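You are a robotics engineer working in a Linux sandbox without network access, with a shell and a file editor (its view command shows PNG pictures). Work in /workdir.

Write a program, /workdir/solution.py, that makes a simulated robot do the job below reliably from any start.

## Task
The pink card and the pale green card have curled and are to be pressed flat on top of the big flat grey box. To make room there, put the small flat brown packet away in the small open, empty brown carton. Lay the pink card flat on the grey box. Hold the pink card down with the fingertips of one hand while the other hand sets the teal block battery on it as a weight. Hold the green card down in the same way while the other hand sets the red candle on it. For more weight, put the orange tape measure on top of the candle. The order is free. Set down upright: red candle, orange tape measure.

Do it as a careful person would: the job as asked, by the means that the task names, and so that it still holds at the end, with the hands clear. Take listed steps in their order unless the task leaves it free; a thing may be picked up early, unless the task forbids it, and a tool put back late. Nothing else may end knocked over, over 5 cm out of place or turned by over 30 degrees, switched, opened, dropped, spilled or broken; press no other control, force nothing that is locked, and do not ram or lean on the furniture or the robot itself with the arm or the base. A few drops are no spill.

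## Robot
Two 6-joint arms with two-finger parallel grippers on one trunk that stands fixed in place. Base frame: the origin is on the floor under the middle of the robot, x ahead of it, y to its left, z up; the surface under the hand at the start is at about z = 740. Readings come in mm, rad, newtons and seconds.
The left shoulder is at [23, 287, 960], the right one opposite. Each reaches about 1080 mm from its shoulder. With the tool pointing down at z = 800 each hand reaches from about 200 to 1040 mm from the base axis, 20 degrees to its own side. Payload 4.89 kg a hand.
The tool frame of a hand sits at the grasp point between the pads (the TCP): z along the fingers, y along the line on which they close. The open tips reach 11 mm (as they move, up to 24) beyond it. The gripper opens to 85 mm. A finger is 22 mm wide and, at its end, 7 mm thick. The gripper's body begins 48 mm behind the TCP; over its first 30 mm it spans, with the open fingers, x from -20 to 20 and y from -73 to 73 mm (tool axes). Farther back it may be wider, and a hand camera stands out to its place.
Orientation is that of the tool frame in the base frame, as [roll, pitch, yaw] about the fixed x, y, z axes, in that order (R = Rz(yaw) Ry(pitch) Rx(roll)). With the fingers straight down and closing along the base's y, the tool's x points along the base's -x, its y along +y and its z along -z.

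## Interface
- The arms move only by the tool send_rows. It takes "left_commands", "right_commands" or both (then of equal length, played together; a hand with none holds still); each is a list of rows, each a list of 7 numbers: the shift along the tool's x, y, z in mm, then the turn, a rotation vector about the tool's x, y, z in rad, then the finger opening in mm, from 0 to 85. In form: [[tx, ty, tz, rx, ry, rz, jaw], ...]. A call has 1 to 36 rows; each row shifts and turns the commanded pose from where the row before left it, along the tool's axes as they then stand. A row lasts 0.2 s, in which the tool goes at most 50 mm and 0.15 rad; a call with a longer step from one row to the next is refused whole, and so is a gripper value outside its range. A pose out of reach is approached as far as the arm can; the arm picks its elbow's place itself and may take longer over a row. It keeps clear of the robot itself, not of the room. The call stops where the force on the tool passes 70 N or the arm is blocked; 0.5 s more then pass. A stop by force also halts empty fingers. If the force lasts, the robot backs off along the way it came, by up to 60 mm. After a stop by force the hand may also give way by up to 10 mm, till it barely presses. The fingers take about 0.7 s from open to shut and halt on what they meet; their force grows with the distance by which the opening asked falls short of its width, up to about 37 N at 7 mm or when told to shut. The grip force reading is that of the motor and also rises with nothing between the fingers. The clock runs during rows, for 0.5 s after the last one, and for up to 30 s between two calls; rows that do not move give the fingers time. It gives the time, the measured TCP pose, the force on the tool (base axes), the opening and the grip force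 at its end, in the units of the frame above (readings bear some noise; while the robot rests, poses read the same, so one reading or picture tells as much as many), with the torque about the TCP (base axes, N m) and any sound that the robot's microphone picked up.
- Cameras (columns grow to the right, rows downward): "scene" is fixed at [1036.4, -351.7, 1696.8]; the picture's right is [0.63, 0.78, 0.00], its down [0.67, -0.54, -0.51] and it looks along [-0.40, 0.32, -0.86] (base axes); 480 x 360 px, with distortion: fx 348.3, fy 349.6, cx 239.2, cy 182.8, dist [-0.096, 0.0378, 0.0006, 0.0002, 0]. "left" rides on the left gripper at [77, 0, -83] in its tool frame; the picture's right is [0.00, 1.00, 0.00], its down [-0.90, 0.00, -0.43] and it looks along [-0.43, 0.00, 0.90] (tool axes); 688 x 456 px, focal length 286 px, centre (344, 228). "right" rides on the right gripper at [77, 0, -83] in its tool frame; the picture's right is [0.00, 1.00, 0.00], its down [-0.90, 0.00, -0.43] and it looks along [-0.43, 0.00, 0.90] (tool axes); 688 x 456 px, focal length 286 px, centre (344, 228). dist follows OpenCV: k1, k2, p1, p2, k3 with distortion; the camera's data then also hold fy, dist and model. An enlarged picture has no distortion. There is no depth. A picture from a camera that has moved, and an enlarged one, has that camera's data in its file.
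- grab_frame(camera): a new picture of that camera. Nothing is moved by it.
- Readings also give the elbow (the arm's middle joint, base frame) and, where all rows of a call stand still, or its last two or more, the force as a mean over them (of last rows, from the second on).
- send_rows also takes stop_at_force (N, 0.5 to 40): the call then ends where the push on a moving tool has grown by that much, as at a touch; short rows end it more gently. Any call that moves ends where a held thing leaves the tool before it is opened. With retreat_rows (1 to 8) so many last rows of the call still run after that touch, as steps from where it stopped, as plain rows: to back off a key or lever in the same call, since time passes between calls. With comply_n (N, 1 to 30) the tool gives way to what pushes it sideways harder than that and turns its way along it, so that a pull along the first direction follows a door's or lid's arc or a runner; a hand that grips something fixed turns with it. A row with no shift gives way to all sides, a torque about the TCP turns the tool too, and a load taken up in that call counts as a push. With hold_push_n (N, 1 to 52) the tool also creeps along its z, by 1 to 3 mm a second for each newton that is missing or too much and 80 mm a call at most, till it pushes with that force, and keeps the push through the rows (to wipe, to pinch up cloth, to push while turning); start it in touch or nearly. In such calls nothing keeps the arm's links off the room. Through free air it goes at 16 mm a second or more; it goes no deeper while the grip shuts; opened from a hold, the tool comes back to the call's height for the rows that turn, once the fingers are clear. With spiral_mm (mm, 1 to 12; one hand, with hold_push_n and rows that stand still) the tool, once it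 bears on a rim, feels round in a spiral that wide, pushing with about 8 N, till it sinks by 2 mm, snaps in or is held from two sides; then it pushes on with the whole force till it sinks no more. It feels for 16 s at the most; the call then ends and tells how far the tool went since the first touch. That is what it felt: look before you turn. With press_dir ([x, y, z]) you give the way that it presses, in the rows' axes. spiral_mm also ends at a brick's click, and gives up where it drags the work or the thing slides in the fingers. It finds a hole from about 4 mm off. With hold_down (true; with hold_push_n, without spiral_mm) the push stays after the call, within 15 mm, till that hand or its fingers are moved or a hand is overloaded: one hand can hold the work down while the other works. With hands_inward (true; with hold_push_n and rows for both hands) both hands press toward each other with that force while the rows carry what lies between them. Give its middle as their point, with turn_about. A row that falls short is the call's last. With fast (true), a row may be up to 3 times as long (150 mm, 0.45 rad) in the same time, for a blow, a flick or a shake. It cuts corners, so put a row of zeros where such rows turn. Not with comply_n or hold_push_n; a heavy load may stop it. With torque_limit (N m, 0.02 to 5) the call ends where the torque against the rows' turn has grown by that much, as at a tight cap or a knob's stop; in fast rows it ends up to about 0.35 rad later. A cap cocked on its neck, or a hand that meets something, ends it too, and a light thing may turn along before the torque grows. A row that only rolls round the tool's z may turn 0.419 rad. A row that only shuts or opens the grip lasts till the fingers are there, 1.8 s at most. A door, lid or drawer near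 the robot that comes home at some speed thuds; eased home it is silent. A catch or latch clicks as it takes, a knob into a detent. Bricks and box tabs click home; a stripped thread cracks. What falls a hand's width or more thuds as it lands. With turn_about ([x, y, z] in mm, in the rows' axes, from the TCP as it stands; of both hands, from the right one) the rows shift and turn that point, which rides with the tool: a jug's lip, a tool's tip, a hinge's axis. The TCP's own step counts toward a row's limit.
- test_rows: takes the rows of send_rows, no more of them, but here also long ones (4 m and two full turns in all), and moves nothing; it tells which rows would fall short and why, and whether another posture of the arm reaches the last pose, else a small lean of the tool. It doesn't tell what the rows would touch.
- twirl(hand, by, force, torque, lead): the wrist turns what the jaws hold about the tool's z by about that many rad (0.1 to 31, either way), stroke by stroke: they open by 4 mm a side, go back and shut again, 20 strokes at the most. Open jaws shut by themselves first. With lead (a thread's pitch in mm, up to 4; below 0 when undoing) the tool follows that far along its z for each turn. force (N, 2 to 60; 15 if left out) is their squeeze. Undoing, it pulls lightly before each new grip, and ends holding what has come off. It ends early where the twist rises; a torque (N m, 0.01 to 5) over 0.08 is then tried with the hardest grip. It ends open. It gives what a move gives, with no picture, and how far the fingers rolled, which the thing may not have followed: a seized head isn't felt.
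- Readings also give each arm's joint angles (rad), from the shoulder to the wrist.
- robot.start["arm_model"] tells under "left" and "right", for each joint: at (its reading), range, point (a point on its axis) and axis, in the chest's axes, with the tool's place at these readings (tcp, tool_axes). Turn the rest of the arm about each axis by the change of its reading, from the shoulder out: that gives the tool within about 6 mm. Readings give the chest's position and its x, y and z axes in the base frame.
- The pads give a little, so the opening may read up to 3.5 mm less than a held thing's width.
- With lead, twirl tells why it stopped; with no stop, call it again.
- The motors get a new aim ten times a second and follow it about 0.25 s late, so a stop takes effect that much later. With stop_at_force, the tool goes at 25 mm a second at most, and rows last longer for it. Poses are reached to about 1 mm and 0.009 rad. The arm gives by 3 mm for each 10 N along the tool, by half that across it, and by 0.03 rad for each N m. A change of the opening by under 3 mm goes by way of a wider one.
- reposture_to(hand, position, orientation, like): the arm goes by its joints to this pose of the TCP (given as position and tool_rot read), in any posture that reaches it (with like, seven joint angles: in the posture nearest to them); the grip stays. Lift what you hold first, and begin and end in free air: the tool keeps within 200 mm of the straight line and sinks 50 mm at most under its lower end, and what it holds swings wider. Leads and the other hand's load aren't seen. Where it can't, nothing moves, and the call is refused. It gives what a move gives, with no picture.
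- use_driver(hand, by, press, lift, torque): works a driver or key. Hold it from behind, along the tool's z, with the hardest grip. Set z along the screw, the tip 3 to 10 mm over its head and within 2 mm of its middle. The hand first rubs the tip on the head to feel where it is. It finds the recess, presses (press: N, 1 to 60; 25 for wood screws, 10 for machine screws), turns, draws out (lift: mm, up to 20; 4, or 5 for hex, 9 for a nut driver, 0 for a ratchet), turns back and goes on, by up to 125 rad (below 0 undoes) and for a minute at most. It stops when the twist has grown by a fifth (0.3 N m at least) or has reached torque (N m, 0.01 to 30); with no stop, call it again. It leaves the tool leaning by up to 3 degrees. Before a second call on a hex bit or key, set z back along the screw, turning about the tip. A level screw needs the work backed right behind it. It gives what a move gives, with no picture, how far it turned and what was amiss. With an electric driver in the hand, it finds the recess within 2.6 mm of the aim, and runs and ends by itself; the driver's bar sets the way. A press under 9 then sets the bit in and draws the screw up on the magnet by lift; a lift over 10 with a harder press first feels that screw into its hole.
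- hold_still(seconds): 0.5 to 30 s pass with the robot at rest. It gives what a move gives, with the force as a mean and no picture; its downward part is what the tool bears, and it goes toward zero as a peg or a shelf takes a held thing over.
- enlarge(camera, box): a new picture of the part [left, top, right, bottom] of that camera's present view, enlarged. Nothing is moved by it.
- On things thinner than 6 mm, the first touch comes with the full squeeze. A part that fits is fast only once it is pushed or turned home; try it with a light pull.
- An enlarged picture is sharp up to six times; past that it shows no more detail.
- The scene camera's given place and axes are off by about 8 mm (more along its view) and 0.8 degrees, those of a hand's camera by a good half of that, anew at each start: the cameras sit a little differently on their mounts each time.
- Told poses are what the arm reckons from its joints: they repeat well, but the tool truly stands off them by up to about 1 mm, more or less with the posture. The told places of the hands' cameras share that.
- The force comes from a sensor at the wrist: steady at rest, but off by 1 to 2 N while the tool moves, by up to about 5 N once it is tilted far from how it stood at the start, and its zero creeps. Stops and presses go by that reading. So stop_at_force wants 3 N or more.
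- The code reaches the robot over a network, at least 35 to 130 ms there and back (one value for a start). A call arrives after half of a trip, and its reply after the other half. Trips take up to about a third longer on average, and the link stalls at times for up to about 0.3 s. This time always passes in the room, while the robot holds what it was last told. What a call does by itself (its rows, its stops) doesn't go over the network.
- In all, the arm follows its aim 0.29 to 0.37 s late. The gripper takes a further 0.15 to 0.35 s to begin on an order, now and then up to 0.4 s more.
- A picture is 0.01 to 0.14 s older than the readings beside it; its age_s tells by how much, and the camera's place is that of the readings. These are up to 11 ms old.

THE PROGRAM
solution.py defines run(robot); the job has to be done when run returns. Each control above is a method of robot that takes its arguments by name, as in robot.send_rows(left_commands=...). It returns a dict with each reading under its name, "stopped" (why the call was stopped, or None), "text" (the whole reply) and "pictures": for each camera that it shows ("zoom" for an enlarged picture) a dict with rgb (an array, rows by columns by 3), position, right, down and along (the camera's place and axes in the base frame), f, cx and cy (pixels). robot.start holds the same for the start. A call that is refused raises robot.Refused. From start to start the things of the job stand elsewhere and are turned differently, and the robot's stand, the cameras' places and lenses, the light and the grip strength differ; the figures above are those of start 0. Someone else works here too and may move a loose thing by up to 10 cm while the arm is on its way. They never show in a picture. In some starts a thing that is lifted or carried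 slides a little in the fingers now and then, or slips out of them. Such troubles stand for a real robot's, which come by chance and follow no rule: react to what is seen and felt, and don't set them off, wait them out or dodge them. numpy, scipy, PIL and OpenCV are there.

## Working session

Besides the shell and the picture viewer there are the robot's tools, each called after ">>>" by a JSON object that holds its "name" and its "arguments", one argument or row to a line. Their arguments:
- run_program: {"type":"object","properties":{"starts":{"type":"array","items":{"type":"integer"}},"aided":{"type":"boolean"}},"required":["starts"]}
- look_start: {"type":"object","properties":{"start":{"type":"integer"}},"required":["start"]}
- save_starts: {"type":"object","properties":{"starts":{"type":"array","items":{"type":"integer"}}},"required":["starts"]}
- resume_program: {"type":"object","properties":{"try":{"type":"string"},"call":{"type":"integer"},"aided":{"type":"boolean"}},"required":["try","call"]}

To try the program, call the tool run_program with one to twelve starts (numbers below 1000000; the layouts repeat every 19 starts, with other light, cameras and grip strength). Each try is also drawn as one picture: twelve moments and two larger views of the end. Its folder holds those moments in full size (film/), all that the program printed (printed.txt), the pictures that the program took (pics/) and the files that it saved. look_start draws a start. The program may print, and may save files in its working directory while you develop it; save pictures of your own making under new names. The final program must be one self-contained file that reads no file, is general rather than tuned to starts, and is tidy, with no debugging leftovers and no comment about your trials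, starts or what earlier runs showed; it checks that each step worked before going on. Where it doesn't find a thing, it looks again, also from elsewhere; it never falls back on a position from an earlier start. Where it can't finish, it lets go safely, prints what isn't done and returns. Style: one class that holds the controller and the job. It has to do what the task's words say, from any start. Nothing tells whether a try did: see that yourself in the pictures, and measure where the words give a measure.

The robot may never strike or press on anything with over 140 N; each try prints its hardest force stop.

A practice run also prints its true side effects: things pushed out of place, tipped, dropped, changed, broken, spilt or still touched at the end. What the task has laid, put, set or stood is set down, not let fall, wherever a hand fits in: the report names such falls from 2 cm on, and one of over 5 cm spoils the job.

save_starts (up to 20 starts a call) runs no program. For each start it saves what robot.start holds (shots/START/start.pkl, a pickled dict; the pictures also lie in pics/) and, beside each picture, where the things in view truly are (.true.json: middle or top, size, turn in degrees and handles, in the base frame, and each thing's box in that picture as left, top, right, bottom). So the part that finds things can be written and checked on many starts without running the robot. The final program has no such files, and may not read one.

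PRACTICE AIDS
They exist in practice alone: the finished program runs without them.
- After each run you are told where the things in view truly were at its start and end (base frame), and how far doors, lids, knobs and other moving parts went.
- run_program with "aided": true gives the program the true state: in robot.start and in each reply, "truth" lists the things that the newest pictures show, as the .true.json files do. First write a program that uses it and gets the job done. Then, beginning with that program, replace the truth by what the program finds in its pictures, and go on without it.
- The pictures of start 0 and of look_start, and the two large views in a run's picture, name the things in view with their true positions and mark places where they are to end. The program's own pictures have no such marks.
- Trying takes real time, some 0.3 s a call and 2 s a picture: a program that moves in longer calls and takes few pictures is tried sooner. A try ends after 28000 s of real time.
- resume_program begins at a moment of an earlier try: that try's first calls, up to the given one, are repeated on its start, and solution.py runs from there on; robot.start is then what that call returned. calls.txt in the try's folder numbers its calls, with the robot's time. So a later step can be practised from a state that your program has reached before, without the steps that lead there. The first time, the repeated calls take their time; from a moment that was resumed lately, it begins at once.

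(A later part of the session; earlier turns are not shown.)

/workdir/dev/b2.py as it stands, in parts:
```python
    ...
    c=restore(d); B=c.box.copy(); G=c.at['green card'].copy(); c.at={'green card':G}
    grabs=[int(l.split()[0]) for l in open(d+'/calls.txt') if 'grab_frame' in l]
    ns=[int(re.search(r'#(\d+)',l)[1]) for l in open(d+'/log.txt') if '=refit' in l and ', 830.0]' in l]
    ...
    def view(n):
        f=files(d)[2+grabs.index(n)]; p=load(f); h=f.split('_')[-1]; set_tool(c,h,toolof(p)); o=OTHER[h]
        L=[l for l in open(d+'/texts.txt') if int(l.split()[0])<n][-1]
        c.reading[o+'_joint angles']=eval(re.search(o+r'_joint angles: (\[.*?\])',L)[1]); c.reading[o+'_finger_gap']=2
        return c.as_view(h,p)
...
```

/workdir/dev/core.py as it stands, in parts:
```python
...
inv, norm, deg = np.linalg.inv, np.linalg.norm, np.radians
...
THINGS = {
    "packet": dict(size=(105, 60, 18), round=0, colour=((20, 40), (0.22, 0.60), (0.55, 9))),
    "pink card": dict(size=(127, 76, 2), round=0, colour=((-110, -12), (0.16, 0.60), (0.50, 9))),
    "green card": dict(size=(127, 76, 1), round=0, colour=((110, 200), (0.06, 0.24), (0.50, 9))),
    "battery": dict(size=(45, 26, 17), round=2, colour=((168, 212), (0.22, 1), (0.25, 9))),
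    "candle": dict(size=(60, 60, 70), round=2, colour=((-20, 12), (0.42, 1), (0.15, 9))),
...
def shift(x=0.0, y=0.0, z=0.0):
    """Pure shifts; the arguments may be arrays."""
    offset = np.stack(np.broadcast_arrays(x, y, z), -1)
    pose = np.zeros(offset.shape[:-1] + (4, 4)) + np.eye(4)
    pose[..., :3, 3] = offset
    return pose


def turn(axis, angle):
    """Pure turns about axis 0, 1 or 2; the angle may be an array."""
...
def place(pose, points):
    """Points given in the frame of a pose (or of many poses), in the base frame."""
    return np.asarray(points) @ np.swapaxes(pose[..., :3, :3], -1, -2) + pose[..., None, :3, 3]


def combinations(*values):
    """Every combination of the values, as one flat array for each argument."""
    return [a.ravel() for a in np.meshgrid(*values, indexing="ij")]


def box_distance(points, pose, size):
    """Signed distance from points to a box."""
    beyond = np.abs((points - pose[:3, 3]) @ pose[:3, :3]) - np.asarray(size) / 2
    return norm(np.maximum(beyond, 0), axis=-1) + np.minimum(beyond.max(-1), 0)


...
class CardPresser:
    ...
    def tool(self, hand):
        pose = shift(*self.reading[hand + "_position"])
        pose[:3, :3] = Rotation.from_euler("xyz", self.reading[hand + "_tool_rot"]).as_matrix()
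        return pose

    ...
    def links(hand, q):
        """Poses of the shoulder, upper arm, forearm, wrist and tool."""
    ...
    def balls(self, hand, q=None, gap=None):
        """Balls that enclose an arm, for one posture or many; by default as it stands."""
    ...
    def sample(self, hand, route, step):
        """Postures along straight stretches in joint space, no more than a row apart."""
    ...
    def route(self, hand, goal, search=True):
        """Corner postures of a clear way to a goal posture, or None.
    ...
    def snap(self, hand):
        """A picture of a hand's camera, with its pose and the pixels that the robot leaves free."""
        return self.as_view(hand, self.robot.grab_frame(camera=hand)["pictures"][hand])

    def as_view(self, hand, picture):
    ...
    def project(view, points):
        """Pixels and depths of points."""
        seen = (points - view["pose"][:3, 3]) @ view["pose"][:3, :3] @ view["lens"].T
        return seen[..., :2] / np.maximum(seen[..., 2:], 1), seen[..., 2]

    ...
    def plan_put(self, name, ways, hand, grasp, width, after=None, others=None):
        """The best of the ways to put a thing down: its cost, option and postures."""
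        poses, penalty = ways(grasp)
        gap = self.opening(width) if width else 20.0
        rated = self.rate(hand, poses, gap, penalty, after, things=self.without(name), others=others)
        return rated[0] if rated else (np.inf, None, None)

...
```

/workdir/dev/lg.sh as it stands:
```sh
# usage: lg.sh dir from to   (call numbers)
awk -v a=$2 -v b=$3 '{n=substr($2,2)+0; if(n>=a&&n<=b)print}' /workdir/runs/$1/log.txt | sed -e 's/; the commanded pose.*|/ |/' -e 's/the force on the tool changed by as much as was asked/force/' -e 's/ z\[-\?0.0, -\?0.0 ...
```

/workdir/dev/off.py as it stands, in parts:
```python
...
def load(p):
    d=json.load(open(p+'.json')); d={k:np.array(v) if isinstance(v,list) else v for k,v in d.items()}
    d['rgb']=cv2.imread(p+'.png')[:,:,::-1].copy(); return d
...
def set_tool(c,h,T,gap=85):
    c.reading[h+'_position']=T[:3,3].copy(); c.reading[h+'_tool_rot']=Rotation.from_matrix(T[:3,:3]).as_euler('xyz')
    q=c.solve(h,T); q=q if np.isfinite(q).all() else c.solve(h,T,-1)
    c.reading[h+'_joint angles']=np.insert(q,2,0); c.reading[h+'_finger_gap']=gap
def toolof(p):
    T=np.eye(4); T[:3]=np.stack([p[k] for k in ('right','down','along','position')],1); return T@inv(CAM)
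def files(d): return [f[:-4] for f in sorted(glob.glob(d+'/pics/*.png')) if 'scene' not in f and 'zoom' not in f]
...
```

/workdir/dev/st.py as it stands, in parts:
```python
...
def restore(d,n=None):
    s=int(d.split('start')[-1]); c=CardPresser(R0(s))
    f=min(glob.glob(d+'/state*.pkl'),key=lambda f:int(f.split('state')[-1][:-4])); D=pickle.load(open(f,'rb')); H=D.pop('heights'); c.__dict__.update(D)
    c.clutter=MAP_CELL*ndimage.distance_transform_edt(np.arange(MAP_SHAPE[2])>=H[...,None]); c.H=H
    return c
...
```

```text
truly, at the start (base frame, mm): flat packet middle [693.0, 25.0, 839.0], turned -91.0 degrees; small brown carton inside top [610.0, -410.0, 744.0], turned 0.0 degrees; index card middle [485.0, -150.0, 852.0], turned 0.0 degrees; box of napkin rings middle [753.0, 25.0, 785.0], turned -1.0 degrees; teal nine volt battery middle [470.0, 310.0, 748.0], turned -90.0 degrees; green index card middle [814.0, -46.0, 830.0], turned -91.0 degrees; red pillar candle middle [530.0, 45.0, 775.0], turned 2.0 degrees; orange tape measure middle [822.0, -297.0, 774.0], turned 72.0 degrees; sewing machine hand wheel middle [665.0, 341.0, 980.0], turned to -0.0 degrees (shut 0.0, open 360.0); sewing machine winder spindle middle [640.0, 404.0, 1046.0], turned to -0.0 degrees (shut 0.0, open 360.0); sewing machine bobbin winder middle [640.0, 412.0, 1043.0], slid to 0.0 (shut 0.0, open 12.0); small white box front flap middle [400.0, 159.0, 864.0], turned to 92.0 degrees (shut 0.0, open 150.0); sewing machine stitch dial middle [587.0, 423.0, 980.0], turned to 0.0 degrees (shut 0.0, open 144.0); small brown carton left flap middle [546.0, -410.0, 885.0], turned to 100.1 degrees (shut 0.0, open 150.0); recipe tin lid middle [495.0, -150.0, 843.0], turned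 to -0.0 degrees (shut 0.0, open 100.0); sewing machine reverse button middle [597.0, 381.0, 875.0], slid to -0.0 (shut 0.0, open 3.0)
truly, at the end (base frame, mm): flat packet middle [610.0, -459.0, 775.0], turned 180.0 degrees; small brown carton inside top [610.0, -410.0, 744.0], turned 0.0 degrees; index card middle [687.0, 27.0, 831.0], turned 38.0 degrees; box of napkin rings middle [753.0, 25.0, 785.0], turned -1.0 degrees; teal nine volt battery middle [696.0, 35.0, 841.0], turned -141.0 degrees; green index card middle [815.0, -46.0, 830.0], turned -90.0 degrees; red pillar candle middle [813.0, -32.0, 866.0], turned 137.0 degrees; orange tape measure middle [813.0, -32.0, 935.0], turned 89.0 degrees; sewing machine winder spindle middle [640.0, 404.0, 1046.0], turned to -0.0 degrees (shut 0.0, open 360.0); sewing machine bobbin winder middle [640.0, 412.0, 1043.0], slid to 0.0 (shut 0.0, open 12.0); computer tower disc tray middle [526.0, -665.0, 1064.0], slid to 0.0 (shut 0.0, open 140.0); computer tower eject button middle [469.0, -721.0, 1042.0], slid to -0.0 (shut 0.0, open 3.0); sewing machine hand wheel middle [665.0, 341.0, 980.0], turned to -0.0 degrees (shut 0.0, open 360.0); small brown carton left flap middle [545.0, -410.0, 885.0], turned to 100.1 degrees (shut 0.0, open 150.0); computer tower power button middle [467.0, -666.0, 920.0], slid to -0.0 (shut 0.0, open 3.0); sewing machine middle [644.0, 546.0, 908.0], turned -86.0 degrees
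truly, parts that move: sewing machine hand wheel turns from 0 (shut) to 360 (open) degrees: -0 at the start, -0 to -0 on the way, -0 at the end; sewing machine winder spindle turns from 0 (shut) to 360 (open) degrees: -0 at the start, -0 to -0 on the way, -0 at the end; sewing machine bobbin winder slides from 0 (shut) to 12 (open) mm: 0 at the start, 0 to 0 on the way, 0 at the end; small white box front flap turns from 0 (shut) to 150 (open) degrees: 92 at the start, 92 to 92 on the way, 92 at the end; sewing machine stitch dial turns from 0 (shut) to 144 (open) degrees: 0 at the start, 0 to 0 on the way, 0 at the end; small brown carton left flap turns from 0 (shut) to 150 (open) degrees: 100.1 at the start, 100.1 to 100.1 on the way, 100.1 at the end; recipe tin lid turns from 0 (shut) to 100 (open) degrees: -0 at the start, -0 to -0 on the way, -0 at the end; sewing machine reverse button slides from 0 (shut) to 3 (open) mm: -0 at the start, -0 to -0 on the way, -0 at the end
The job is done.

start 68: the program ran to its end; ended at 394 s after 180 calls; force stops 0; side effects: none; picture: runs/011_start68/film.png
truly, at the start (base frame, mm): flat packet middle [813.0, 127.0, 839.0], turned -94.0 degrees; small brown carton inside top [560.0, -360.0, 744.0], turned 0.0 degrees; index card middle [435.0, -100.0, 852.0], turned 0.0 degrees; box of napkin rings middle [873.0, 123.0, 785.0], turned -4.0 degrees; teal nine volt battery middle [420.0, 360.0, 748.0], turned -90.0 degrees; green index card middle [930.0, 49.0, 830.0], turned -94.0 degrees; red pillar candle middle [770.0, 365.0, 775.0], turned -42.0 degrees; orange tape measure middle [575.0, -163.0, 774.0], turned 159.0 degrees; sewing machine hand wheel middle [615.0, 391.0, 980.0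], turned to -0.0 degrees (shut 0.0, open 360.0); sewing machine winder spindle middle [590.0, 454.0, 1046.0], turned to -0.0 degrees (shut 0.0, open 360.0); sewing machine bobbin winder middle [590.0, 462.0, 1043.0], slid to 0.0 (shut 0.0, open 12.0); sewing machine stitch dial middle [537.0, 473.0, 980.0], turned to 0.0 degrees (shut 0.0, open 144.0); small brown carton left flap middle [496.0, -360.0, 885.0], turned to 100.1 degrees (shut 0.0, open 150.0); small white box front flap middle [350.0, 209.0, 864.0], turned to 92.0 degrees (shut 0.0, open 150.0); recipe tin lid middle [445.0, -100.0, 843.0], turned to -0.0 degrees (shut 0.0, open 100.0); sewing machine reverse button middle [547.0, 431.0, 875.0], slid to -0.0 (shut 0.0, open 3.0)
truly, at the end (base frame, mm): flat packet middle [560.0, -398.0, 775.0], turned -180.0 degrees; small brown carton inside top [560.0, -360.0, 744.0], turned 0.0 degrees; index card middle [854.0, 155.0, 831.0], turned 40.0 degrees; box of napkin rings middle [873.0, 123.0, 785.0], turned -4.0 degrees; teal nine volt battery middle [864.0, 165.0, 841.0], turned 10.0 degrees; green index card middle [930.0, 49.0, 830.0], turned -94.0 degrees; red pillar candle middle [929.0, 61.0, 866.0], turned -136.0 degrees; orange tape measure middle [930.0, 59.0, 935.0], turned -35.0 degrees; sewing machine winder spindle middle [590.0, 454.0, 1046.0], turned to -0.0 degrees (shut 0.0, open 360.0); computer tower disc tray middle [476.0, -615.0, 1064.0], slid to 0.0 (shut 0.0, open 140.0); sewing machine bobbin winder middle [590.0, 462.0, 1043.0], slid to 0.0 (shut 0.0, open 12.0); sewing machine hand wheel middle [615.0, 391.0, 980.0], turned to -0.0 degrees (shut 0.0, open 360.0); small brown carton left flap middle [496.0, -360.0, 885.0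], turned to 100.1 degrees (shut 0.0, open 150.0); computer tower middle [627.0, -612.0, 928.0], turned -89.0 degrees; sewing machine middle [594.0, 596.0, 908.0], turned -86.0 degrees
truly, parts that move: sewing machine hand wheel turns from 0 (shut) to 360 (open) degrees: -0 at the start, -0 to -0 on the way, -0 at the end; sewing machine winder spindle turns from 0 (shut) to 360 (open) degrees: -0 at the start, -0 to -0 on the way, -0 at the end; sewing machine bobbin winder slides from 0 (shut) to 12 (open) mm: 0 at the start, 0 to 0 on the way, 0 at the end; sewing machine stitch dial turns from 0 (shut) to 144 (open) degrees: 0 at the start, 0 to 0 on the way, 0 at the end; small brown carton left flap turns from 0 (shut) to 150 (open) degrees: 100.1 at the start, 100.1 to 100.1 on the way, 100.1 at the end; small white box front flap turns from 0 (shut) to 150 (open) degrees: 92 at the start, 92 to 92 on the way, 92 at the end; recipe tin lid turns from 0 (shut) to 100 (open) degrees: -0 at the start, -0 to -0 on the way, -0 at the end; sewing machine reverse button slides from 0 (shut) to 3 (open) mm: -0 at the start, -0 to -0 on the way, -0 at the end
The job is done.

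start 69: the program ran to its end; ended at 302 s after 159 calls; force stops 0; side effects: none; picture: runs/011_start69/film.png
truly, at the start (base frame, mm): flat packet middle [662.0, 76.0, 839.0], turned -174.0 degrees; small brown carton inside top [560.0, -360.0, 744.0], turned 0.0 degrees; index card middle [435.0, -100.0, 852.0], turned 0.0 degrees; box of napkin rings middle [668.0, 16.0, 785.0], turned -84.0 degrees; teal nine volt battery middle [420.0, 360.0, 748.0], turned -90.0 degrees; green index card middle [605.0, -53.0, 830.0], turned -174.0 degrees; red pillar candle middle [769.0, 356.0, 775.0], turned 140.0 degrees; orange tape measure middle [566.0, -199.0, 774.0], turned -162.0 degrees; sewing machine hand wheel middle [615.0, 391.0, 980.0], turned to -0.0 degrees (shut 0.0, open 360.0); sewing machine winder spindle middle [590.0, 454.0, 1046.0], turned to -0.0 degrees (shut 0.0, open 360.0); sewing machine bobbin winder middle [590.0, 462.0, 1043.0], slid to 0.0 (shut 0.0, open 12.0); sewing machine stitch dial middle [537.0, 473.0, 980.0], turned to 0.0 degrees (shut 0.0, open 144.0); small white box front flap middle [350.0, 209.0, 864.0], turned to 92.0 degrees (shut 0.0, open 150.0); sewing machine reverse button middle [547.0, 431.0, 875.0], slid to -0.0 (shut 0.0, open 3.0); small brown carton left flap middle [496.0, -360.0, 885.0], turned to 100.1 degrees (shut 0.0, open 150.0); sewing machine power switch middle [572.0, 395.0, 825.0], slid to 0.0 (shut 0.0, open 14.0)
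truly, at the end (base frame, mm): flat packet middle [560.0, -399.0, 775.0], turned 180.0 degrees; small brown carton inside top [560.0, -360.0, 744.0], turned 0.0 degrees; index card middle [647.0, 72.0, 831.0], turned 52.0 degrees; box of napkin rings middle [668.0, 16.0, 785.0], turned -84.0 degrees; teal nine volt battery middle [653.0, 81.0, 841.0], turned -143.0 degrees; green index card middle [606.0, -53.0, 830.0], turned -174.0 degrees; red pillar candle middle [594.0, -52.0, 866.0], turned 116.0 degrees; orange tape measure middle [595.0, -53.0, 935.0], turned -144.0 degrees; sewing machine winder spindle middle [590.0, 454.0, 1046.0], turned to -0.0 degrees (shut 0.0, open 360.0); sewing machine bobbin winder middle [590.0, 462.0, 1043.0], slid to 0.0 (shut 0.0, open 12.0); sewing machine stitch dial middle [537.0, 473.0, 980.0], turned to 0.0 degrees (shut 0.0, open 144.0); sewing machine hand wheel middle [615.0, 391.0, 980.0], turned to -0.0 degrees (shut 0.0, open 360.0); sewing machine reverse button middle [547.0, 431.0, 875.0], slid to -0.0 (shut 0.0, open 3.0); small brown carton left flap middle [495.0, -360.0, 885.0], turned to 100.1 degrees (shut 0.0, open 150.0); computer tower middle [627.0, -612.0, 928.0], turned -89.0 degrees; sewing machine middle [594.0, 596.0, 908.0], turned -86.0 degrees
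truly, parts that move: sewing machine hand wheel turns from 0 (shut) to 360 (open) degrees: -0 at the start, -0 to -0 on the way, -0 at the end; sewing machine winder spindle turns from 0 (shut) to 360 (open) degrees: -0 at the start, -0 to -0 on the way, -0 at the end; sewing machine bobbin winder slides from 0 (shut) to 12 (open) mm: 0 at the start, 0 to 0 on the way, 0 at the end; sewing machine stitch dial turns from 0 (shut) to 144 (open) degrees: 0 at the start, 0 to 0 on the way, 0 at the end; small white box front flap turns from 0 (shut) to 150 (open) degrees: 92 at the start, 92 to 92 on the way, 92 at the end; sewing machine reverse button slides from 0 (shut) to 3 (open) mm: -0 at the start, -0 to -0 on the way, -0 at the end; small brown carton left flap turns from 0 (shut) to 150 (open) degrees: 100.1 at the start, 100.1 to 100.1 on the way, 100.1 at the end; sewing machine power switch slides from 0 (shut) to 14 (open) mm: 0 at the start, 0 to 0 on the way, 0 at the end
The job is done.

start 70: the program ran to its end; ended at 450 s after 208 calls; force stops 0; side effects: fresh nine tipped; parts carton was pushed out of place; picture: runs/011_start70/film.png
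truly, at the start (base frame, mm): flat packet middle [852.0, 11.0, 839.0], turned -84.0 degrees; index card middle [635.0, -100.0, 852.0], turned 0.0 degrees; box of napkin rings middle [912.0, 18.0, 785.0], turned 6.0 degrees; teal nine volt battery middle [620.0, 360.0, 748.0], turned -90.0 degrees; green index card middle [982.0, -45.0, 830.0], turned -84.0 degrees; red pillar candle middle [745.0, 273.0, 775.0], turned -8.0 degrees; orange tape measure middle [903.0, -221.0, 774.0], turned -164.0 degrees; small white box front flap middle [550.0, 209.0, 864.0], turned to 92.0 degrees (shut 0.0, open 150.0); small brown carton left flap middle [696.0, -360.0, 885.0], turned to 100.1 degrees (shut 0.0, open 150.0); recipe tin lid middle [645.0, -100.0, 843.0], turned to -0.0 degrees (shut 0.0, open 100.0); small white box middle [595.0, 215.0, 782.0], turned -82.0 degrees; recipe tin middle [650.0, -100.0, 790.0], turned -90.0 degrees; sewing machine hand wheel middle [815.0, 391.0, 980.0], turned to -0.0 degrees (shut 0.0, open 360.0); sewing machine winder spindle middle [790.0, 454.0, 1046.0], turned to -0.0 degrees (shut 0.0, open 360.0); sewing machine stitch dial middle [737.0, 473.0, 980.0], turned to 0.0 degrees (shut 0.0, open 144.0); sewing machine bobbin winder middle [790.0, 462.0, 1043.0], slid to 0.0 (shut 0.0, open 12.0)
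truly, at the end (base frame, mm): flat packet middle [636.0, -244.0, 749.0], turned 165.0 degrees; index card middle [850.0, 75.0, 831.0], turned 8.0 degrees; box of napkin rings middle [912.0, 18.0, 785.0], turned 6.0 degrees; teal nine volt battery middle [862.0, 77.0, 841.0], turned -82.0 degrees; green index card middle [982.0, -44.0, 830.0], turned -83.0 degrees; red pillar candle middle [978.0, -31.0, 866.0], turned -152.0 degrees; orange tape measure middle [980.0, -31.0, 935.0], turned -53.0 degrees; computer tower disc tray middle [676.0, -615.0, 1064.0], slid to 0.0 (shut 0.0, open 140.0); sewing machine winder spindle middle [790.0, 454.0, 1046.0], turned to -0.0 degrees (shut 0.0, open 360.0); sewing machine bobbin winder middle [790.0, 462.0, 1043.0], slid to 0.0 (shut 0.0, open 12.0); sewing machine stitch dial middle [737.0, 473.0, 980.0], turned to 0.0 degrees (shut 0.0, open 144.0); computer tower power button middle [617.0, -616.0, 920.0], slid to -0.0 (shut 0.0, open 3.0); small brown carton left flap middle [682.0, -425.0, 885.0], turned to 100.2 degrees (shut 0.0, open 150.0); sewing machine hand wheel middle [815.0, 391.0, 980.0], turned to -0.0 degrees (shut 0.0, open 360.0)
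truly, parts that move: small white box front flap turns from 0 (shut) to 150 (open) degrees: 92 at the start, 92 to 92 on the way, 92 at the end; small brown carton left flap turns from 0 (shut) to 150 (open) degrees: 100.1 at the start, 100.1 to 100.2 on the way, 100.2 at the end; recipe tin lid turns from 0 (shut) to 100 (open) degrees: -0 at the start, -0 to -0 on the way, -0 at the end; sewing machine hand wheel turns from 0 (shut) to 360 (open) degrees: -0 at the start, -0 to -0 on the way, -0 at the end; sewing machine winder spindle turns from 0 (shut) to 360 (open) degrees: -0 at the start, -0 to -0 on the way, -0 at the end; sewing machine stitch dial turns from 0 (shut) to 144 (open) degrees: 0 at the start, 0 to 0 on the way, 0 at the end; sewing machine bobbin winder slides from 0 (shut) to 12 (open) mm: 0 at the start, 0 to 0 on the way, 0 at the end; computer tower disc tray slides from 0 (shut) to 140 (open) mm: 0 at the start, 0 to 0 on the way, 0 at the end
the packet slipped out of the fingers
the battery slipped out of the fingers
the battery slipped out of the fingers
The job is done.

start 71: the program ran to its end; ended at 301 s after 151 calls; force stops 0; side effects: none; picture: runs/011_start71/film.png
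truly, at the start (base frame, mm): flat packet middle [715.0, -270.0, 839.0], turned 99.0 degrees; small brown carton inside top [510.0, -610.0, 744.0], turned 0.0 degrees; index card middle [385.0, -350.0, 852.0], turned 0.0 degrees; box of napkin rings middle [656.0, -279.0, 785.0], turned -171.0 degrees; teal nine volt battery middle [370.0, 110.0, 748.0], turned -90.0 degrees; green index card middle [584.0, -220.0, 830.0], turned 99.0 degrees; red pillar candle middle [725.0, 139.0, 775.0], turned 151.0 degrees; orange tape measure middle [705.0, -577.0, 774.0], turned -15.0 degrees; sewing machine winder spindle middle [540.0, 204.0, 1046.0], turned to -0.0 degrees (shut 0.0, open 360.0); sewing machine hand wheel middle [565.0, 141.0, 980.0], turned to -0.0 degrees (shut 0.0, open 360.0); sewing machine bobbin winder middle [540.0, 212.0, 1043.0], slid to 0.0 (shut 0.0, open 12.0); sewing machine stitch dial middle [487.0, 223.0, 980.0], turned to 0.0 degrees (shut 0.0, open 144.0); small brown carton left flap middle [446.0, -610.0, 885.0], turned to 100.1 degrees (shut 0.0, open 150.0); sewing machine reverse button middle [497.0, 181.0, 875.0], slid to -0.0 (shut 0.0, open 3.0); sewing machine start and stop button middle [494.0, 226.0, 875.0], slid to -0.0 (shut 0.0, open 3.0); sewing machine power switch middle [522.0, 145.0, 825.0], slid to 0.0 (shut 0.0, open 14.0)
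truly, at the end (base frame, mm): flat packet middle [510.0, -615.0, 775.0], turned 180.0 degrees; small brown carton inside top [510.0, -610.0, 744.0], turned 0.0 degrees; index card middle [603.0, -338.0, 831.0], turned 3.0 degrees; box of napkin rings middle [656.0, -279.0, 785.0], turned -171.0 degrees; teal nine volt battery middle [588.0, -338.0, 841.0], turned -11.0 degrees; green index card middle [584.0, -220.0, 830.0], turned 99.0 degrees; red pillar candle middle [585.0, -230.0, 866.0], turned -155.0 degrees; orange tape measure middle [584.0, -229.0, 935.0], turned 9.0 degrees; small brown carton left flap middle [445.0, -610.0, 885.0], turned to 100.1 degrees (shut 0.0, open 150.0); recipe tin lid middle [395.0, -350.0, 843.0], turned to -0.0 degrees (shut 0.0, open 100.0); sewing machine bobbin winder middle [540.0, 212.0, 1043.0], slid to 0.0 (shut 0.0, open 12.0); sewing machine winder spindle middle [540.0, 204.0, 1046.0], turned to -0.0 degrees (shut 0.0, open 360.0); sewing machine presser foot lever middle [557.0, 544.0, 930.0], turned to 0.0 degrees (shut 0.0, open 50.0); small brown carton middle [510.0, -610.0, 790.0], turned 0.0 degrees; recipe tin middle [400.0, -350.0, 790.0], turned -90.0 degrees; green shaker bottle middle [400.0, 700.0, 931.0], turned -80.0 degrees
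truly, parts that move: sewing machine winder spindle turns from 0 (shut) to 360 (open) degrees: -0 at the start, -0 to -0 on the way, -0 at the end; sewing machine hand wheel turns from 0 (shut) to 360 (open) degrees: -0 at the start, -0 to -0 on the way, -0 at the end; sewing machine bobbin winder slides from 0 (shut) to 12 (open) mm: 0 at the start, 0 to 0 on the way, 0 at the end; sewing machine stitch dial turns from 0 (shut) to 144 (open) degrees: 0 at the start, 0 to 0 on the way, 0 at the end; small brown carton left flap turns from 0 (shut) to 150 (open) degrees: 100.1 at the start, 100.1 to 100.1 on the way, 100.1 at the end; sewing machine reverse button slides from 0 (shut) to 3 (open) mm: -0 at the start, -0 to -0 on the way, -0 at the end; sewing machine start and stop button slides from 0 (shut) to 3 (open) mm: -0 at the start, -0 to -0 on the way, -0 at the end; sewing machine power switch slides from 0 (shut) to 14 (open) mm: 0 at the start, 0 to 0 on the way, 0 at the end
The job is done.

start 73: the program ran to its end; ended at 332 s after 156 calls; force stops 0; side effects: none; picture: runs/011_start73/film.png
truly, at the start (base frame, mm): flat packet middle [810.0, 52.0, 839.0], turned 87.0 degrees; small brown carton inside top [510.0, -410.0, 744.0], turned 0.0 degrees; index card middle [385.0, -150.0, 852.0], turned 0.0 degrees; box of napkin rings middle [750.0, 55.0, 785.0], turned 177.0 degrees; teal nine volt battery middle [370.0, 310.0, 748.0], turned -90.0 degrees; green index card middle [692.0, 128.0, 830.0], turned 87.0 degrees; red pillar candle middle [632.0, 265.0, 775.0], turned 156.0 degrees; orange tape measure middle [525.0, -167.0, 774.0], turned -84.0 degrees; sewing machine winder spindle middle [540.0,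 404.0, 1046.0], turned to -0.0 degrees (shut 0.0, open 360.0); sewing machine bobbin winder middle [540.0, 412.0, 1043.0], slid to 0.0 (shut 0.0, open 12.0); sewing machine hand wheel middle [565.0, 341.0, 980.0], turned to -0.0 degrees (shut 0.0, open 360.0); sewing machine stitch dial middle [487.0, 423.0, 980.0], turned to 0.0 degrees (shut 0.0, open 144.0); recipe tin lid middle [395.0, -150.0, 843.0], turned to -0.0 degrees (shut 0.0, open 100.0); sewing machine power switch middle [522.0, 345.0, 825.0], slid to 0.0 (shut 0.0, open 14.0); recipe tin middle [400.0, -150.0, 790.0], turned -90.0 degrees; small brown carton left flap middle [446.0, -410.0, 885.0], turned to 100.1 degrees (shut 0.0, open 150.0)
truly, at the end (base frame, mm): flat packet middle [510.0, -390.0, 775.0], turned 0.0 degrees; small brown carton inside top [510.0, -410.0, 744.0], turned 0.0 degrees; index card middle [716.0, 6.0, 831.0], turned -10.0 degrees; box of napkin rings middle [750.0, 55.0, 785.0], turned 177.0 degrees; teal nine volt battery middle [729.0, 4.0, 841.0], turned 170.0 degrees; green index card middle [692.0, 128.0, 830.0], turned 87.0 degrees; red pillar candle middle [693.0, 140.0, 866.0], turned 123.0 degrees; orange tape measure middle [693.0, 140.0, 935.0], turned -167.0 degrees; sewing machine winder spindle middle [540.0, 404.0, 1046.0], turned to -0.0 degrees (shut 0.0, open 360.0); sewing machine bobbin winder middle [540.0, 412.0, 1043.0], slid to 0.0 (shut 0.0, open 12.0); sewing machine hand wheel middle [565.0, 341.0, 980.0], turned to -0.0 degrees (shut 0.0, open 360.0); small brown carton left flap middle [446.0, -410.0, 885.0], turned to 100.1 degrees (shut 0.0, open 150.0); sewing machine middle [544.0, 546.0, 908.0], turned -86.0 degrees; computer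 tower middle [577.0, -662.0, 928.0], turned -89.0 degrees; sewing machine presser foot middle [542.0, 675.0, 865.0], slid to 0.0 (shut 0.0, open 10.0)
truly, parts that move: sewing machine winder spindle turns from 0 (shut) to 360 (open) degrees: -0 at the start, -0 to -0 on the way, -0 at the end; sewing machine bobbin winder slides from 0 (shut) to 12 (open) mm: 0 at the start, 0 to 0 on the way, 0 at the end; sewing machine hand wheel turns from 0 (shut) to 360 (open) degrees: -0 at the start, -0 to -0 on the way, -0 at the end; sewing machine stitch dial turns from 0 (shut) to 144 (open) degrees: 0 at the start, 0 to 0 on the way, 0 at the end; recipe tin lid turns from 0 (shut) to 100 (open) degrees: -0 at the start, -0 to -0 on the way, -0 at the end; sewing machine power switch slides from 0 (shut) to 14 (open) mm: 0 at the start, 0 to 0 on the way, 0 at the end; small brown carton left flap turns from 0 (shut) to 150 (open) degrees: 100.1 at the start, 100.1 to 100.1 on the way, 100.1 at the end; sewing machine reverse button slides from 0 (shut) to 3 (open) mm: -0 at the start, -0 to -0 on the way, -0 at the end
The job is done.
```

```bash
cd /workdir/dev; bash lg.sh 011_start70 33 75 190; grep -l leant ../runs/011*/texts.txt
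```

```text
#33 understand 20v
#33 =understand packet<[856, 11.8, 839] y96> pink card<[634.5, -100.9, 856.6] y-1 z[0.06, -0.09, 0.99]> green card<[981.6, -43.7, 830.5] y97> battery<[620.7, 360.4, 748.5] y91> candle<[744.9
#33 work_on packet . 0
#33 stow_packet
#33 take packet .
#34 =travel right <[862.3, -47.3, 896.4] y96 z[-0.06, 0.5, -0.87]> gap 85.0 q[0.14 1.01 0.76 1.79 1.04 1.6 ]
#36 =track packet True <[842.2, -54.6, 839] y95> [0.54]
#39 =track packet True <[842.1, -54.6, 839] y95> [0.55]
#39 =settle 67.80
#40 =travel right <[846.4, -112.9, 897.5] y95 z[-0.04, 0.5, -0.86]> gap 85.0 q[0.07 0.9 0.98 1.87 1.04 1.55]
#42 =track packet True <[842.5, -55.1, 839] y95> [0.66]
#45 =set_jaw 45.00 right <[845.1, -89.6, 854.9] y95 z[-0.04, 0.5, -0.87]> gap 59.9
#46 carry right . .
#48 stop: stopped in row 35 (right hand): the held thing left the tool | []
#48 !! travel RuntimeError('the packet slipped out of the fingers') 
#48 work_on pink card . 0
#48 lay_card
#48 find pink card
#49 =travel right <[591.8, -75.7, 1003.2] y-30 z[-0, -0.01, -1]> gap 85.0 q[ 0.36 0.35 1.51 1.85 1.58 -2.25]
#50 =track pink card True <[634.9, -100.5, 858.5] y-0 z[0.05, -0.05, 1]> [0.40]
#50 make_way right [[ 0.48 0.5 1.48 2.35 1.34 -0.52]]
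#52 =travel left <[630.6, -92.8, 994.4] y120 z[0.21, -0.37, -0.91]> gap 85.0 q[ 0.48 0.5 1.48 2.36 1.34 -0.52]
#53 =track pink card True <[635.9, -98.6, 854] y0 z[0.11, 0.03, 0.99]> [0.71]
#53 take pink card . .
#53 make_way left A
#55 =travel right <[522.3, -139.4, 865.6] y101 z[0.98, 0.18, -0.09]> gap 25.2 q[ 0.39 0.39 2.37 1.1 -1.77 -1.57]
#56 =travel left <[670.1, -38.6, 991.9] y61 z[-0.35, -0.61, -0.71]> gap 85.0 q[ 0.24 0.7 1.12 1.54 0.82 -1.96]
#57 =track pink card True <[637.9, -98.2, 854.2] y1 z[0.1, 0.01, 0.99]> [0.40]
#57 =track pink card True <[636.2, -98.9, 853.4] y0 z[0.1, 0.02, 0.99]> [1.11]
#60 =set_jaw -15.00 right <[561.4, -129.2, 861.6] y101 z[0.98, 0.18, -0.09]> gap 2.2
#61 carry right . .
#61 make_way left A
#63 =travel right <[785.3, 41, 940.5] y107 z[0.88, 0.26, -0.4]> gap 2.2 q[ 0.45 0.8 1.1 -0.09 -1.72 -1.5 ]
#64 =travel left <[894.6, 51.7, 1030.5] y120 z[0.21, -0.36, -0.91]> gap 85.0 q[ 0.18 0.9 0.67 1.86 1.24 -0.82]
#65 =track green card True <[982.5, -45, 830.5] y97> [0.40]
#65 =track_box <[912.7, 19.4, 830] y6>
#65 =check_grasp <[855.5, 75.1, 905.3] y5 z[0.41, 0.12, 0.91]> [0.14]
#65 =settle 1.57
#68 =set_jaw 20.00 right <[781.6, 39.5, 896.2] y106 z[0.88, 0.25, -0.4]> gap 20.0
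#71 find pink card
#71 make_way right [[ 0.3 0.9 0.68 1.58 1.57 -2.32]]
#74 =travel left <[809.2, 48.4, 977.8] y30 z[0, -0, -1]> gap 85.0 q[ 0.3 0.9 0.68 1.58 1.57 -2.32]
#75 =track pink card True <[850.9, 74.9, 831] y8> [0.37]
#75 work_on battery . 0
#75 weight_card battery
#75 take battery .
```

View /workdir/runs/011_start70/film.png

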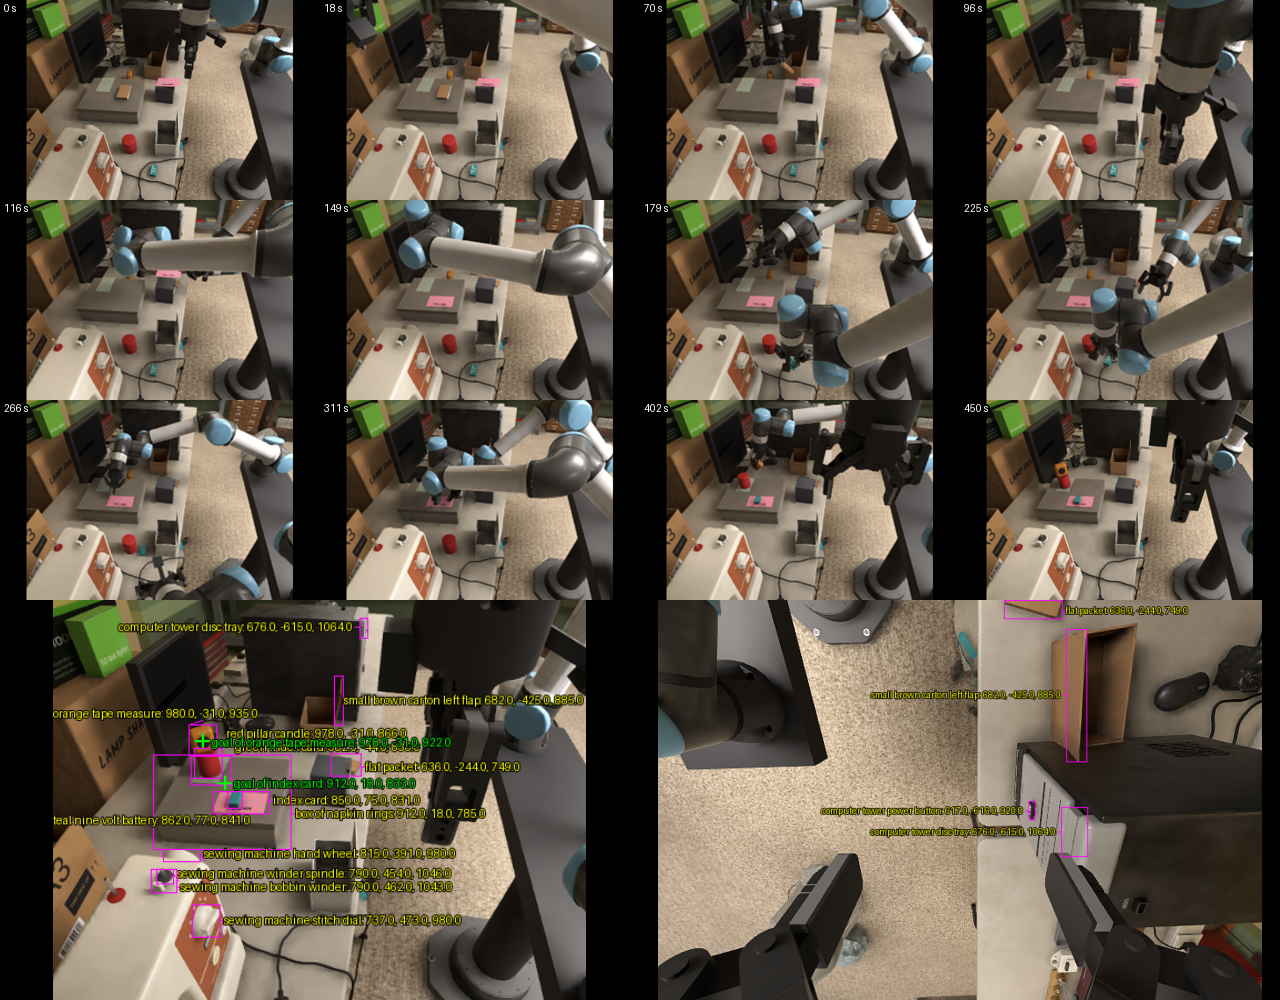

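```bash
cd /workdir/dev; awk '$1>=46 && $1<=48' ../runs/011_start70/texts.txt | sed -e 's/left_position.*left_elbow: [^]]*\]//' -e 's/chest position.*\]\]//' | cut -c1-800; bash lg.sh 011_start70 75 150 150 | grep -v -e make_way -e '=travel'; grep '=understand' ../runs/011_start70/log.txt | grep -o 'box<.*'
```

```text
46 send_rows {} time: 62.1  right_position: [845.2, -90.7, 909.3] right_tool_rot: [-3.142, -0.524, 1.655] right_force: [-2.2, 0.9, -2.3] right_moment: [0.04, -0.28, -0.16] right_finger_gap: 59.9 right_finger_force: 29.5 right_joint angles: [0.093, 0.904, 0.0, 0.937, 1.847, 1.047, 1.58] right_elbow: [392.0, -382.0, 1223.0] right joints allow a turn about the tool's z of: [1.396, -4.538] 
47 send_rows {} time: 70.1  right_position: [810.1, -214.2, 921.2] right_tool_rot: [2.949, -0.124, -2.639] right_force: [-0.3, 1.0, -0.4] right_moment: [-0.13, -0.04, 0.05] right_finger_gap: 59.9 right_finger_force: 28.9 right_joint angles: [0.056, 0.859, 0.0, 0.869, 1.532, 1.45, -0.447] right_elbow: [381.2, -395.0, 1238.1] right joints allow a turn about the tool's z of: [3.491, -2.618] 
48 send_rows {} time: 77.6  right_position: [767.4, -332.7, 942.6] right_tool_rot: [2.705, 0.091, -0.745] right_force: [1.4, 0.4, 1.5] right_moment: [0.0, 0.12, 0.01] right_finger_gap: 45.1 right_finger_force: 0.2 right_joint angles: [0.019, 0.824, 0.0, 0.878, 1.332, 1.822, -2.351] right_elbow: [371.9, -407.0, 1248.9] right joints allow a turn about the tool's z of: [5.411, -0.698]  stopped in row 35 (right hand): the held thing left the tool; the commanded pose is now the measured one
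#75 =track pink card True <[850.9, 74.9, 831] y8> [0.37]
#75 work_on battery . 0
#75 weight_card battery
#75 take battery .
#78 =track battery True <[620.5, 360.1, 748.5] y90> [0.40]
#81 =set_jaw 11.00 left <[620.2, 360.3, 766.8] y90 z[-0, -0, -1]> gap 25.9
#86 =track pink card True <[850.6, 75.2, 831] y8> [0.38]
#89 stop: stopped in row 10 (right hand): force | []
#89 =touch_down -0.02 right <[796.7, 66.9, 857.7] y-162 z[0.61, 0.19, -0.77]> gap 0.0
#90 =hold_down right <[796.5, 67, 856.9] y-162 z[0.61, 0.2, -0.77]> gap 0.0
#90 carry left . . A
#91 stop: stopped in row 9 (left hand): the held thing left the tool | []
#91 !! travel RuntimeError('the battery slipped out of the fingers') 
#92 work_on battery . 1
#92 find battery
#95 =track battery True <[651.2, 323.3, 748.5] y73> [0.39]
#97 =track battery True <[648.7, 327, 753] y73 z[-0.96, 0.29, -0]> [0.32]
#99 =track battery True <[649.1, 326.9, 753] y72 z[-0.95, 0.31, -0]> [0.61]
#101 =track battery True <[649.5, 327, 753] y73 z[-0.96, 0.29, -0]> [0.51]
#101 weight_card battery
#101 take battery .
#104 =track battery True <[650.4, 324.1, 748.5] y78> [0.30]
#104 =settle 3.06
#107 =track battery True <[650, 323.5, 748.5] y78> [0.29]
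#110 =set_jaw 11.00 left <[651.3, 325.8, 768.5] y78 z[-0.03, -0.12, -0.99]> gap 25.9
#114 =track pink card True <[846.9, 77, 831] y8> [0.20]
#114 =settle 4.09
#117 stop: stopped in row 10 (right hand): force | []
#117 =touch_down 0.03 right <[896.6, 49, 856.1] y88 z[0.02, 0.77, -0.64]> gap 0.0
#118 =hold_down right <[896.8, 48.8, 855.1] y89 z[0.02, 0.77, -0.64]> gap 0.0
#118 carry left . . A
#119 stop: stopped in row 10 (left hand): the held thing left the tool | []
#119 !! travel RuntimeError('the battery slipped out of the fingers') 
#120 work_on battery . 2
#120 find battery
#122 =track battery True <[687.1, 278.7, 748.5] y102> [0.40]
#124 =track battery True <[686.3, 278.6, 748.5] y-78> [0.69]
#126 =track battery True <[686.4, 278.3, 748.5] y102> [1.09]
#126 weight_card battery
#126 take battery .
#130 =track battery True <[687.1, 277.8, 748.5] y103> [0.25]
#133 =set_jaw 30.00 left <[684.9, 278.6, 766.1] y13 z[0.13, 0.03, -0.99]> gap 45.1
#137 =track pink card True <[850.5, 74.6, 831] y8> [0.37]
#137 =settle 4.36
#140 stop: stopped in row 10 (right hand): force | []
#140 =touch_down -0.12 right <[796.5, 65, 857.6] y-152 z[0.57, 0.3, -0.77]> gap 0.0
#141 =hold_down right <[796.5, 64.7, 856.8] y-152 z[0.58, 0.3, -0.76]> gap 0.0
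#141 carry left . . A
#144 =check_grasp <[861.3, 75.7, 885.3] y98> [0.16]
#147 stop: stopped in row 11 (left hand): force | []
#147 =touch_down 0.33 left <[860.4, 77.7, 858.3] y8 z[0.14, 0.02, -0.99]> gap 44.8
#148 =set_jaw 69.80 left <[860.2, 77.7, 858.6] y8 z[0.14, 0.02, -0.99]> gap 69.9
box<[912.7, 19.4, 830.0] y6 z[0.0, 0.0, 1.0]> carton<[762.0, -360.0, 840.0] y90 z[0.0, 0.0, 1.0]>
```

```bash
cd /workdir/dev; cat > r70.py <<'E'
from st import *
d='../runs/011_start70'
c=restore(d)
def setq(h,q,g=85):
    q=np.array(q); p=c.links(h,q)[-1]; c.reading[h+'_finger_gap']=g
    c.reading[h+'_joint angles']=np.insert(q,2,0); c.reading[h+'_position']=p[:3,3]; c.reading[h+'_tool_rot']=Rotation.from_matrix(p[:3,:3]).as_euler('xyz')
import re
L=[l for l in open(d+'/texts.txt') if l.startswith('45 ')][0]
J=lambda h:np.delete(eval(re.search(h+r'_joint angles: (\[.*?\])',L)[1]),2)
setq('left',J('left')); setq('right',J('right'),59.9)
c.at.pop('packet'); g=inv(shift(842.5,-55.1,839)@turn(2,deg(95)))@c.tool('right'); c.held['right']=('packet',g); c.jaw['right']=45
setq('right',[0.093,0.904,0.937,1.847,1.047,1.58],59.9)
cost,o,q=c.plan_put('packet',c.carton_ways,'right',g,59.9); print(q[0])
way=c.route('right',q[0],False); print(np.array(way))
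Q=c.sample('right',way,20.)
dense=np.c_[tuple(combinations(*[np.linspace(-.5,.5,9)]*3))]*THINGS['packet']['size']
for i,k in list(enumerate(Q))[24::4]:
    T=c.links('right',k)[-1]; P=place(T@inv(g),dense)
    D=[box_distance(P,c.carton@p,z).min().round() for p,z in c.walls]
    b=c.balls('right',k,59.9); E=[(box_distance(b[:,:3],c.carton@p,z)-b[:,3]).min().round() for p,z in c.walls]
    print(i,T[:3,3].round(),'low',P[:,2].min().round(),np.array(D),np.array(E))
grabs=[int(l.split()[0]) for l in open(d+'/calls.txt') if 'grab_frame' in l]
tiles=[]
for n,pos in ((77,(620,360,757)),(95,(650,324,757)),(99,(650,324,757)),(103,(650,324,757)),(122,(687,278,757)),(124,(687,278,757)),(129,(687,278,757)),(grabs[-1],(862,77,849)),(grabs[-2],(862,77,849))):
    f=files(d)[2+grabs.index(n)]; p=load(f); h=f.split('_')[-1]; set_tool(c,h,toolof(p)); v=c.as_view(h,p)
    (u,w),z=c.project(v,np.array(pos,float)); r=int(50*286/z)
    t=cv2.resize(cv2.getRectSubPix(p['rgb'],(2*r,2*r),(float(u),float(w))),(220,220),interpolation=cv2.INTER_CUBIC); cv2.putText(t,str(n),(3,18),0,.6,(255,255,0),2); tiles.append(t)
tiles.append(tiles[0]*0)
cv2.imwrite('/tmp/b70.png',np.vstack([np.hstack(tiles[:5]),np.hstack(tiles[5:])])[:,:,::-1])
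E
python3 r70.py
```

```text
[ 0.01  0.82  0.87  1.25  1.95 -2.96]
[[ 0.09  0.9   0.94  1.85  1.05  1.58]
 [ 0.09  0.88  0.89  1.78  1.05  1.58]
 [ 0.01  0.82  0.87  1.25  1.95 -2.96]]
24 [ 823. -173.  923.] low 866.0 [ 95.  89. 263.  83.  83.] [126. 111. 233.  79.  79.]
28 [ 818. -188.  922.] low 862.0 [ 66.  59. 246.  66.  55.] [120.  92. 220.  70.  70.]
32 [ 813. -203.  921.] low 860.0 [ 49.  42. 213.  52.  28.] [118.  83. 210.  62.  62.]
36 [ 808. -218.  921.] low 860.0 [ 43.  33. 184.  43.  21.] [118.  84. 203.  58.  58.]
40 [ 803. -233.  922.] low 860.0 [ 35.  18. 158.  41.  28.] [103.  82. 200.  57.  57.]
44 [ 797. -248.  923.] low 861.0 [ 37.  19. 137.  40.  40.] [ 91.  65. 191.  57.  57.]
48 [ 792. -263.  925.] low 863.0 [ 41.  23. 120.  37.  50.] [ 87.  54. 182.  58.  58.]
52 [ 787. -278.  927.] low 864.0 [ 48.  31. 108.  31.  55.] [ 87.  50. 175.  59.  60.]
56 [ 782. -292.  931.] low 865.0 [56. 41. 99. 28. 61.] [ 89.  45. 169.  61.  64.]
60 [ 776. -307.  934.] low 866.0 [65. 41. 84. 27. 68.] [ 93.  42. 154.  65.  69.]
64 [ 772. -321.  939.] low 866.0 [74. 37. 73. 26. 76.] [ 99.  41. 142.  69.  76.]
68 [ 767. -335.  943.] low 866.0 [82. 35. 67. 27. 87.] [ 96.  43. 133.  76.  85.]
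72 [ 762. -348.  949.] low 867.0 [85. 37. 62. 29. 99.] [ 93.  46. 127.  84.  96.]
76 [ 758. -362.  955.] low 868.0 [ 81.  39.  60.  34. 110.] [ 94.  50. 124.  95. 109.]
```

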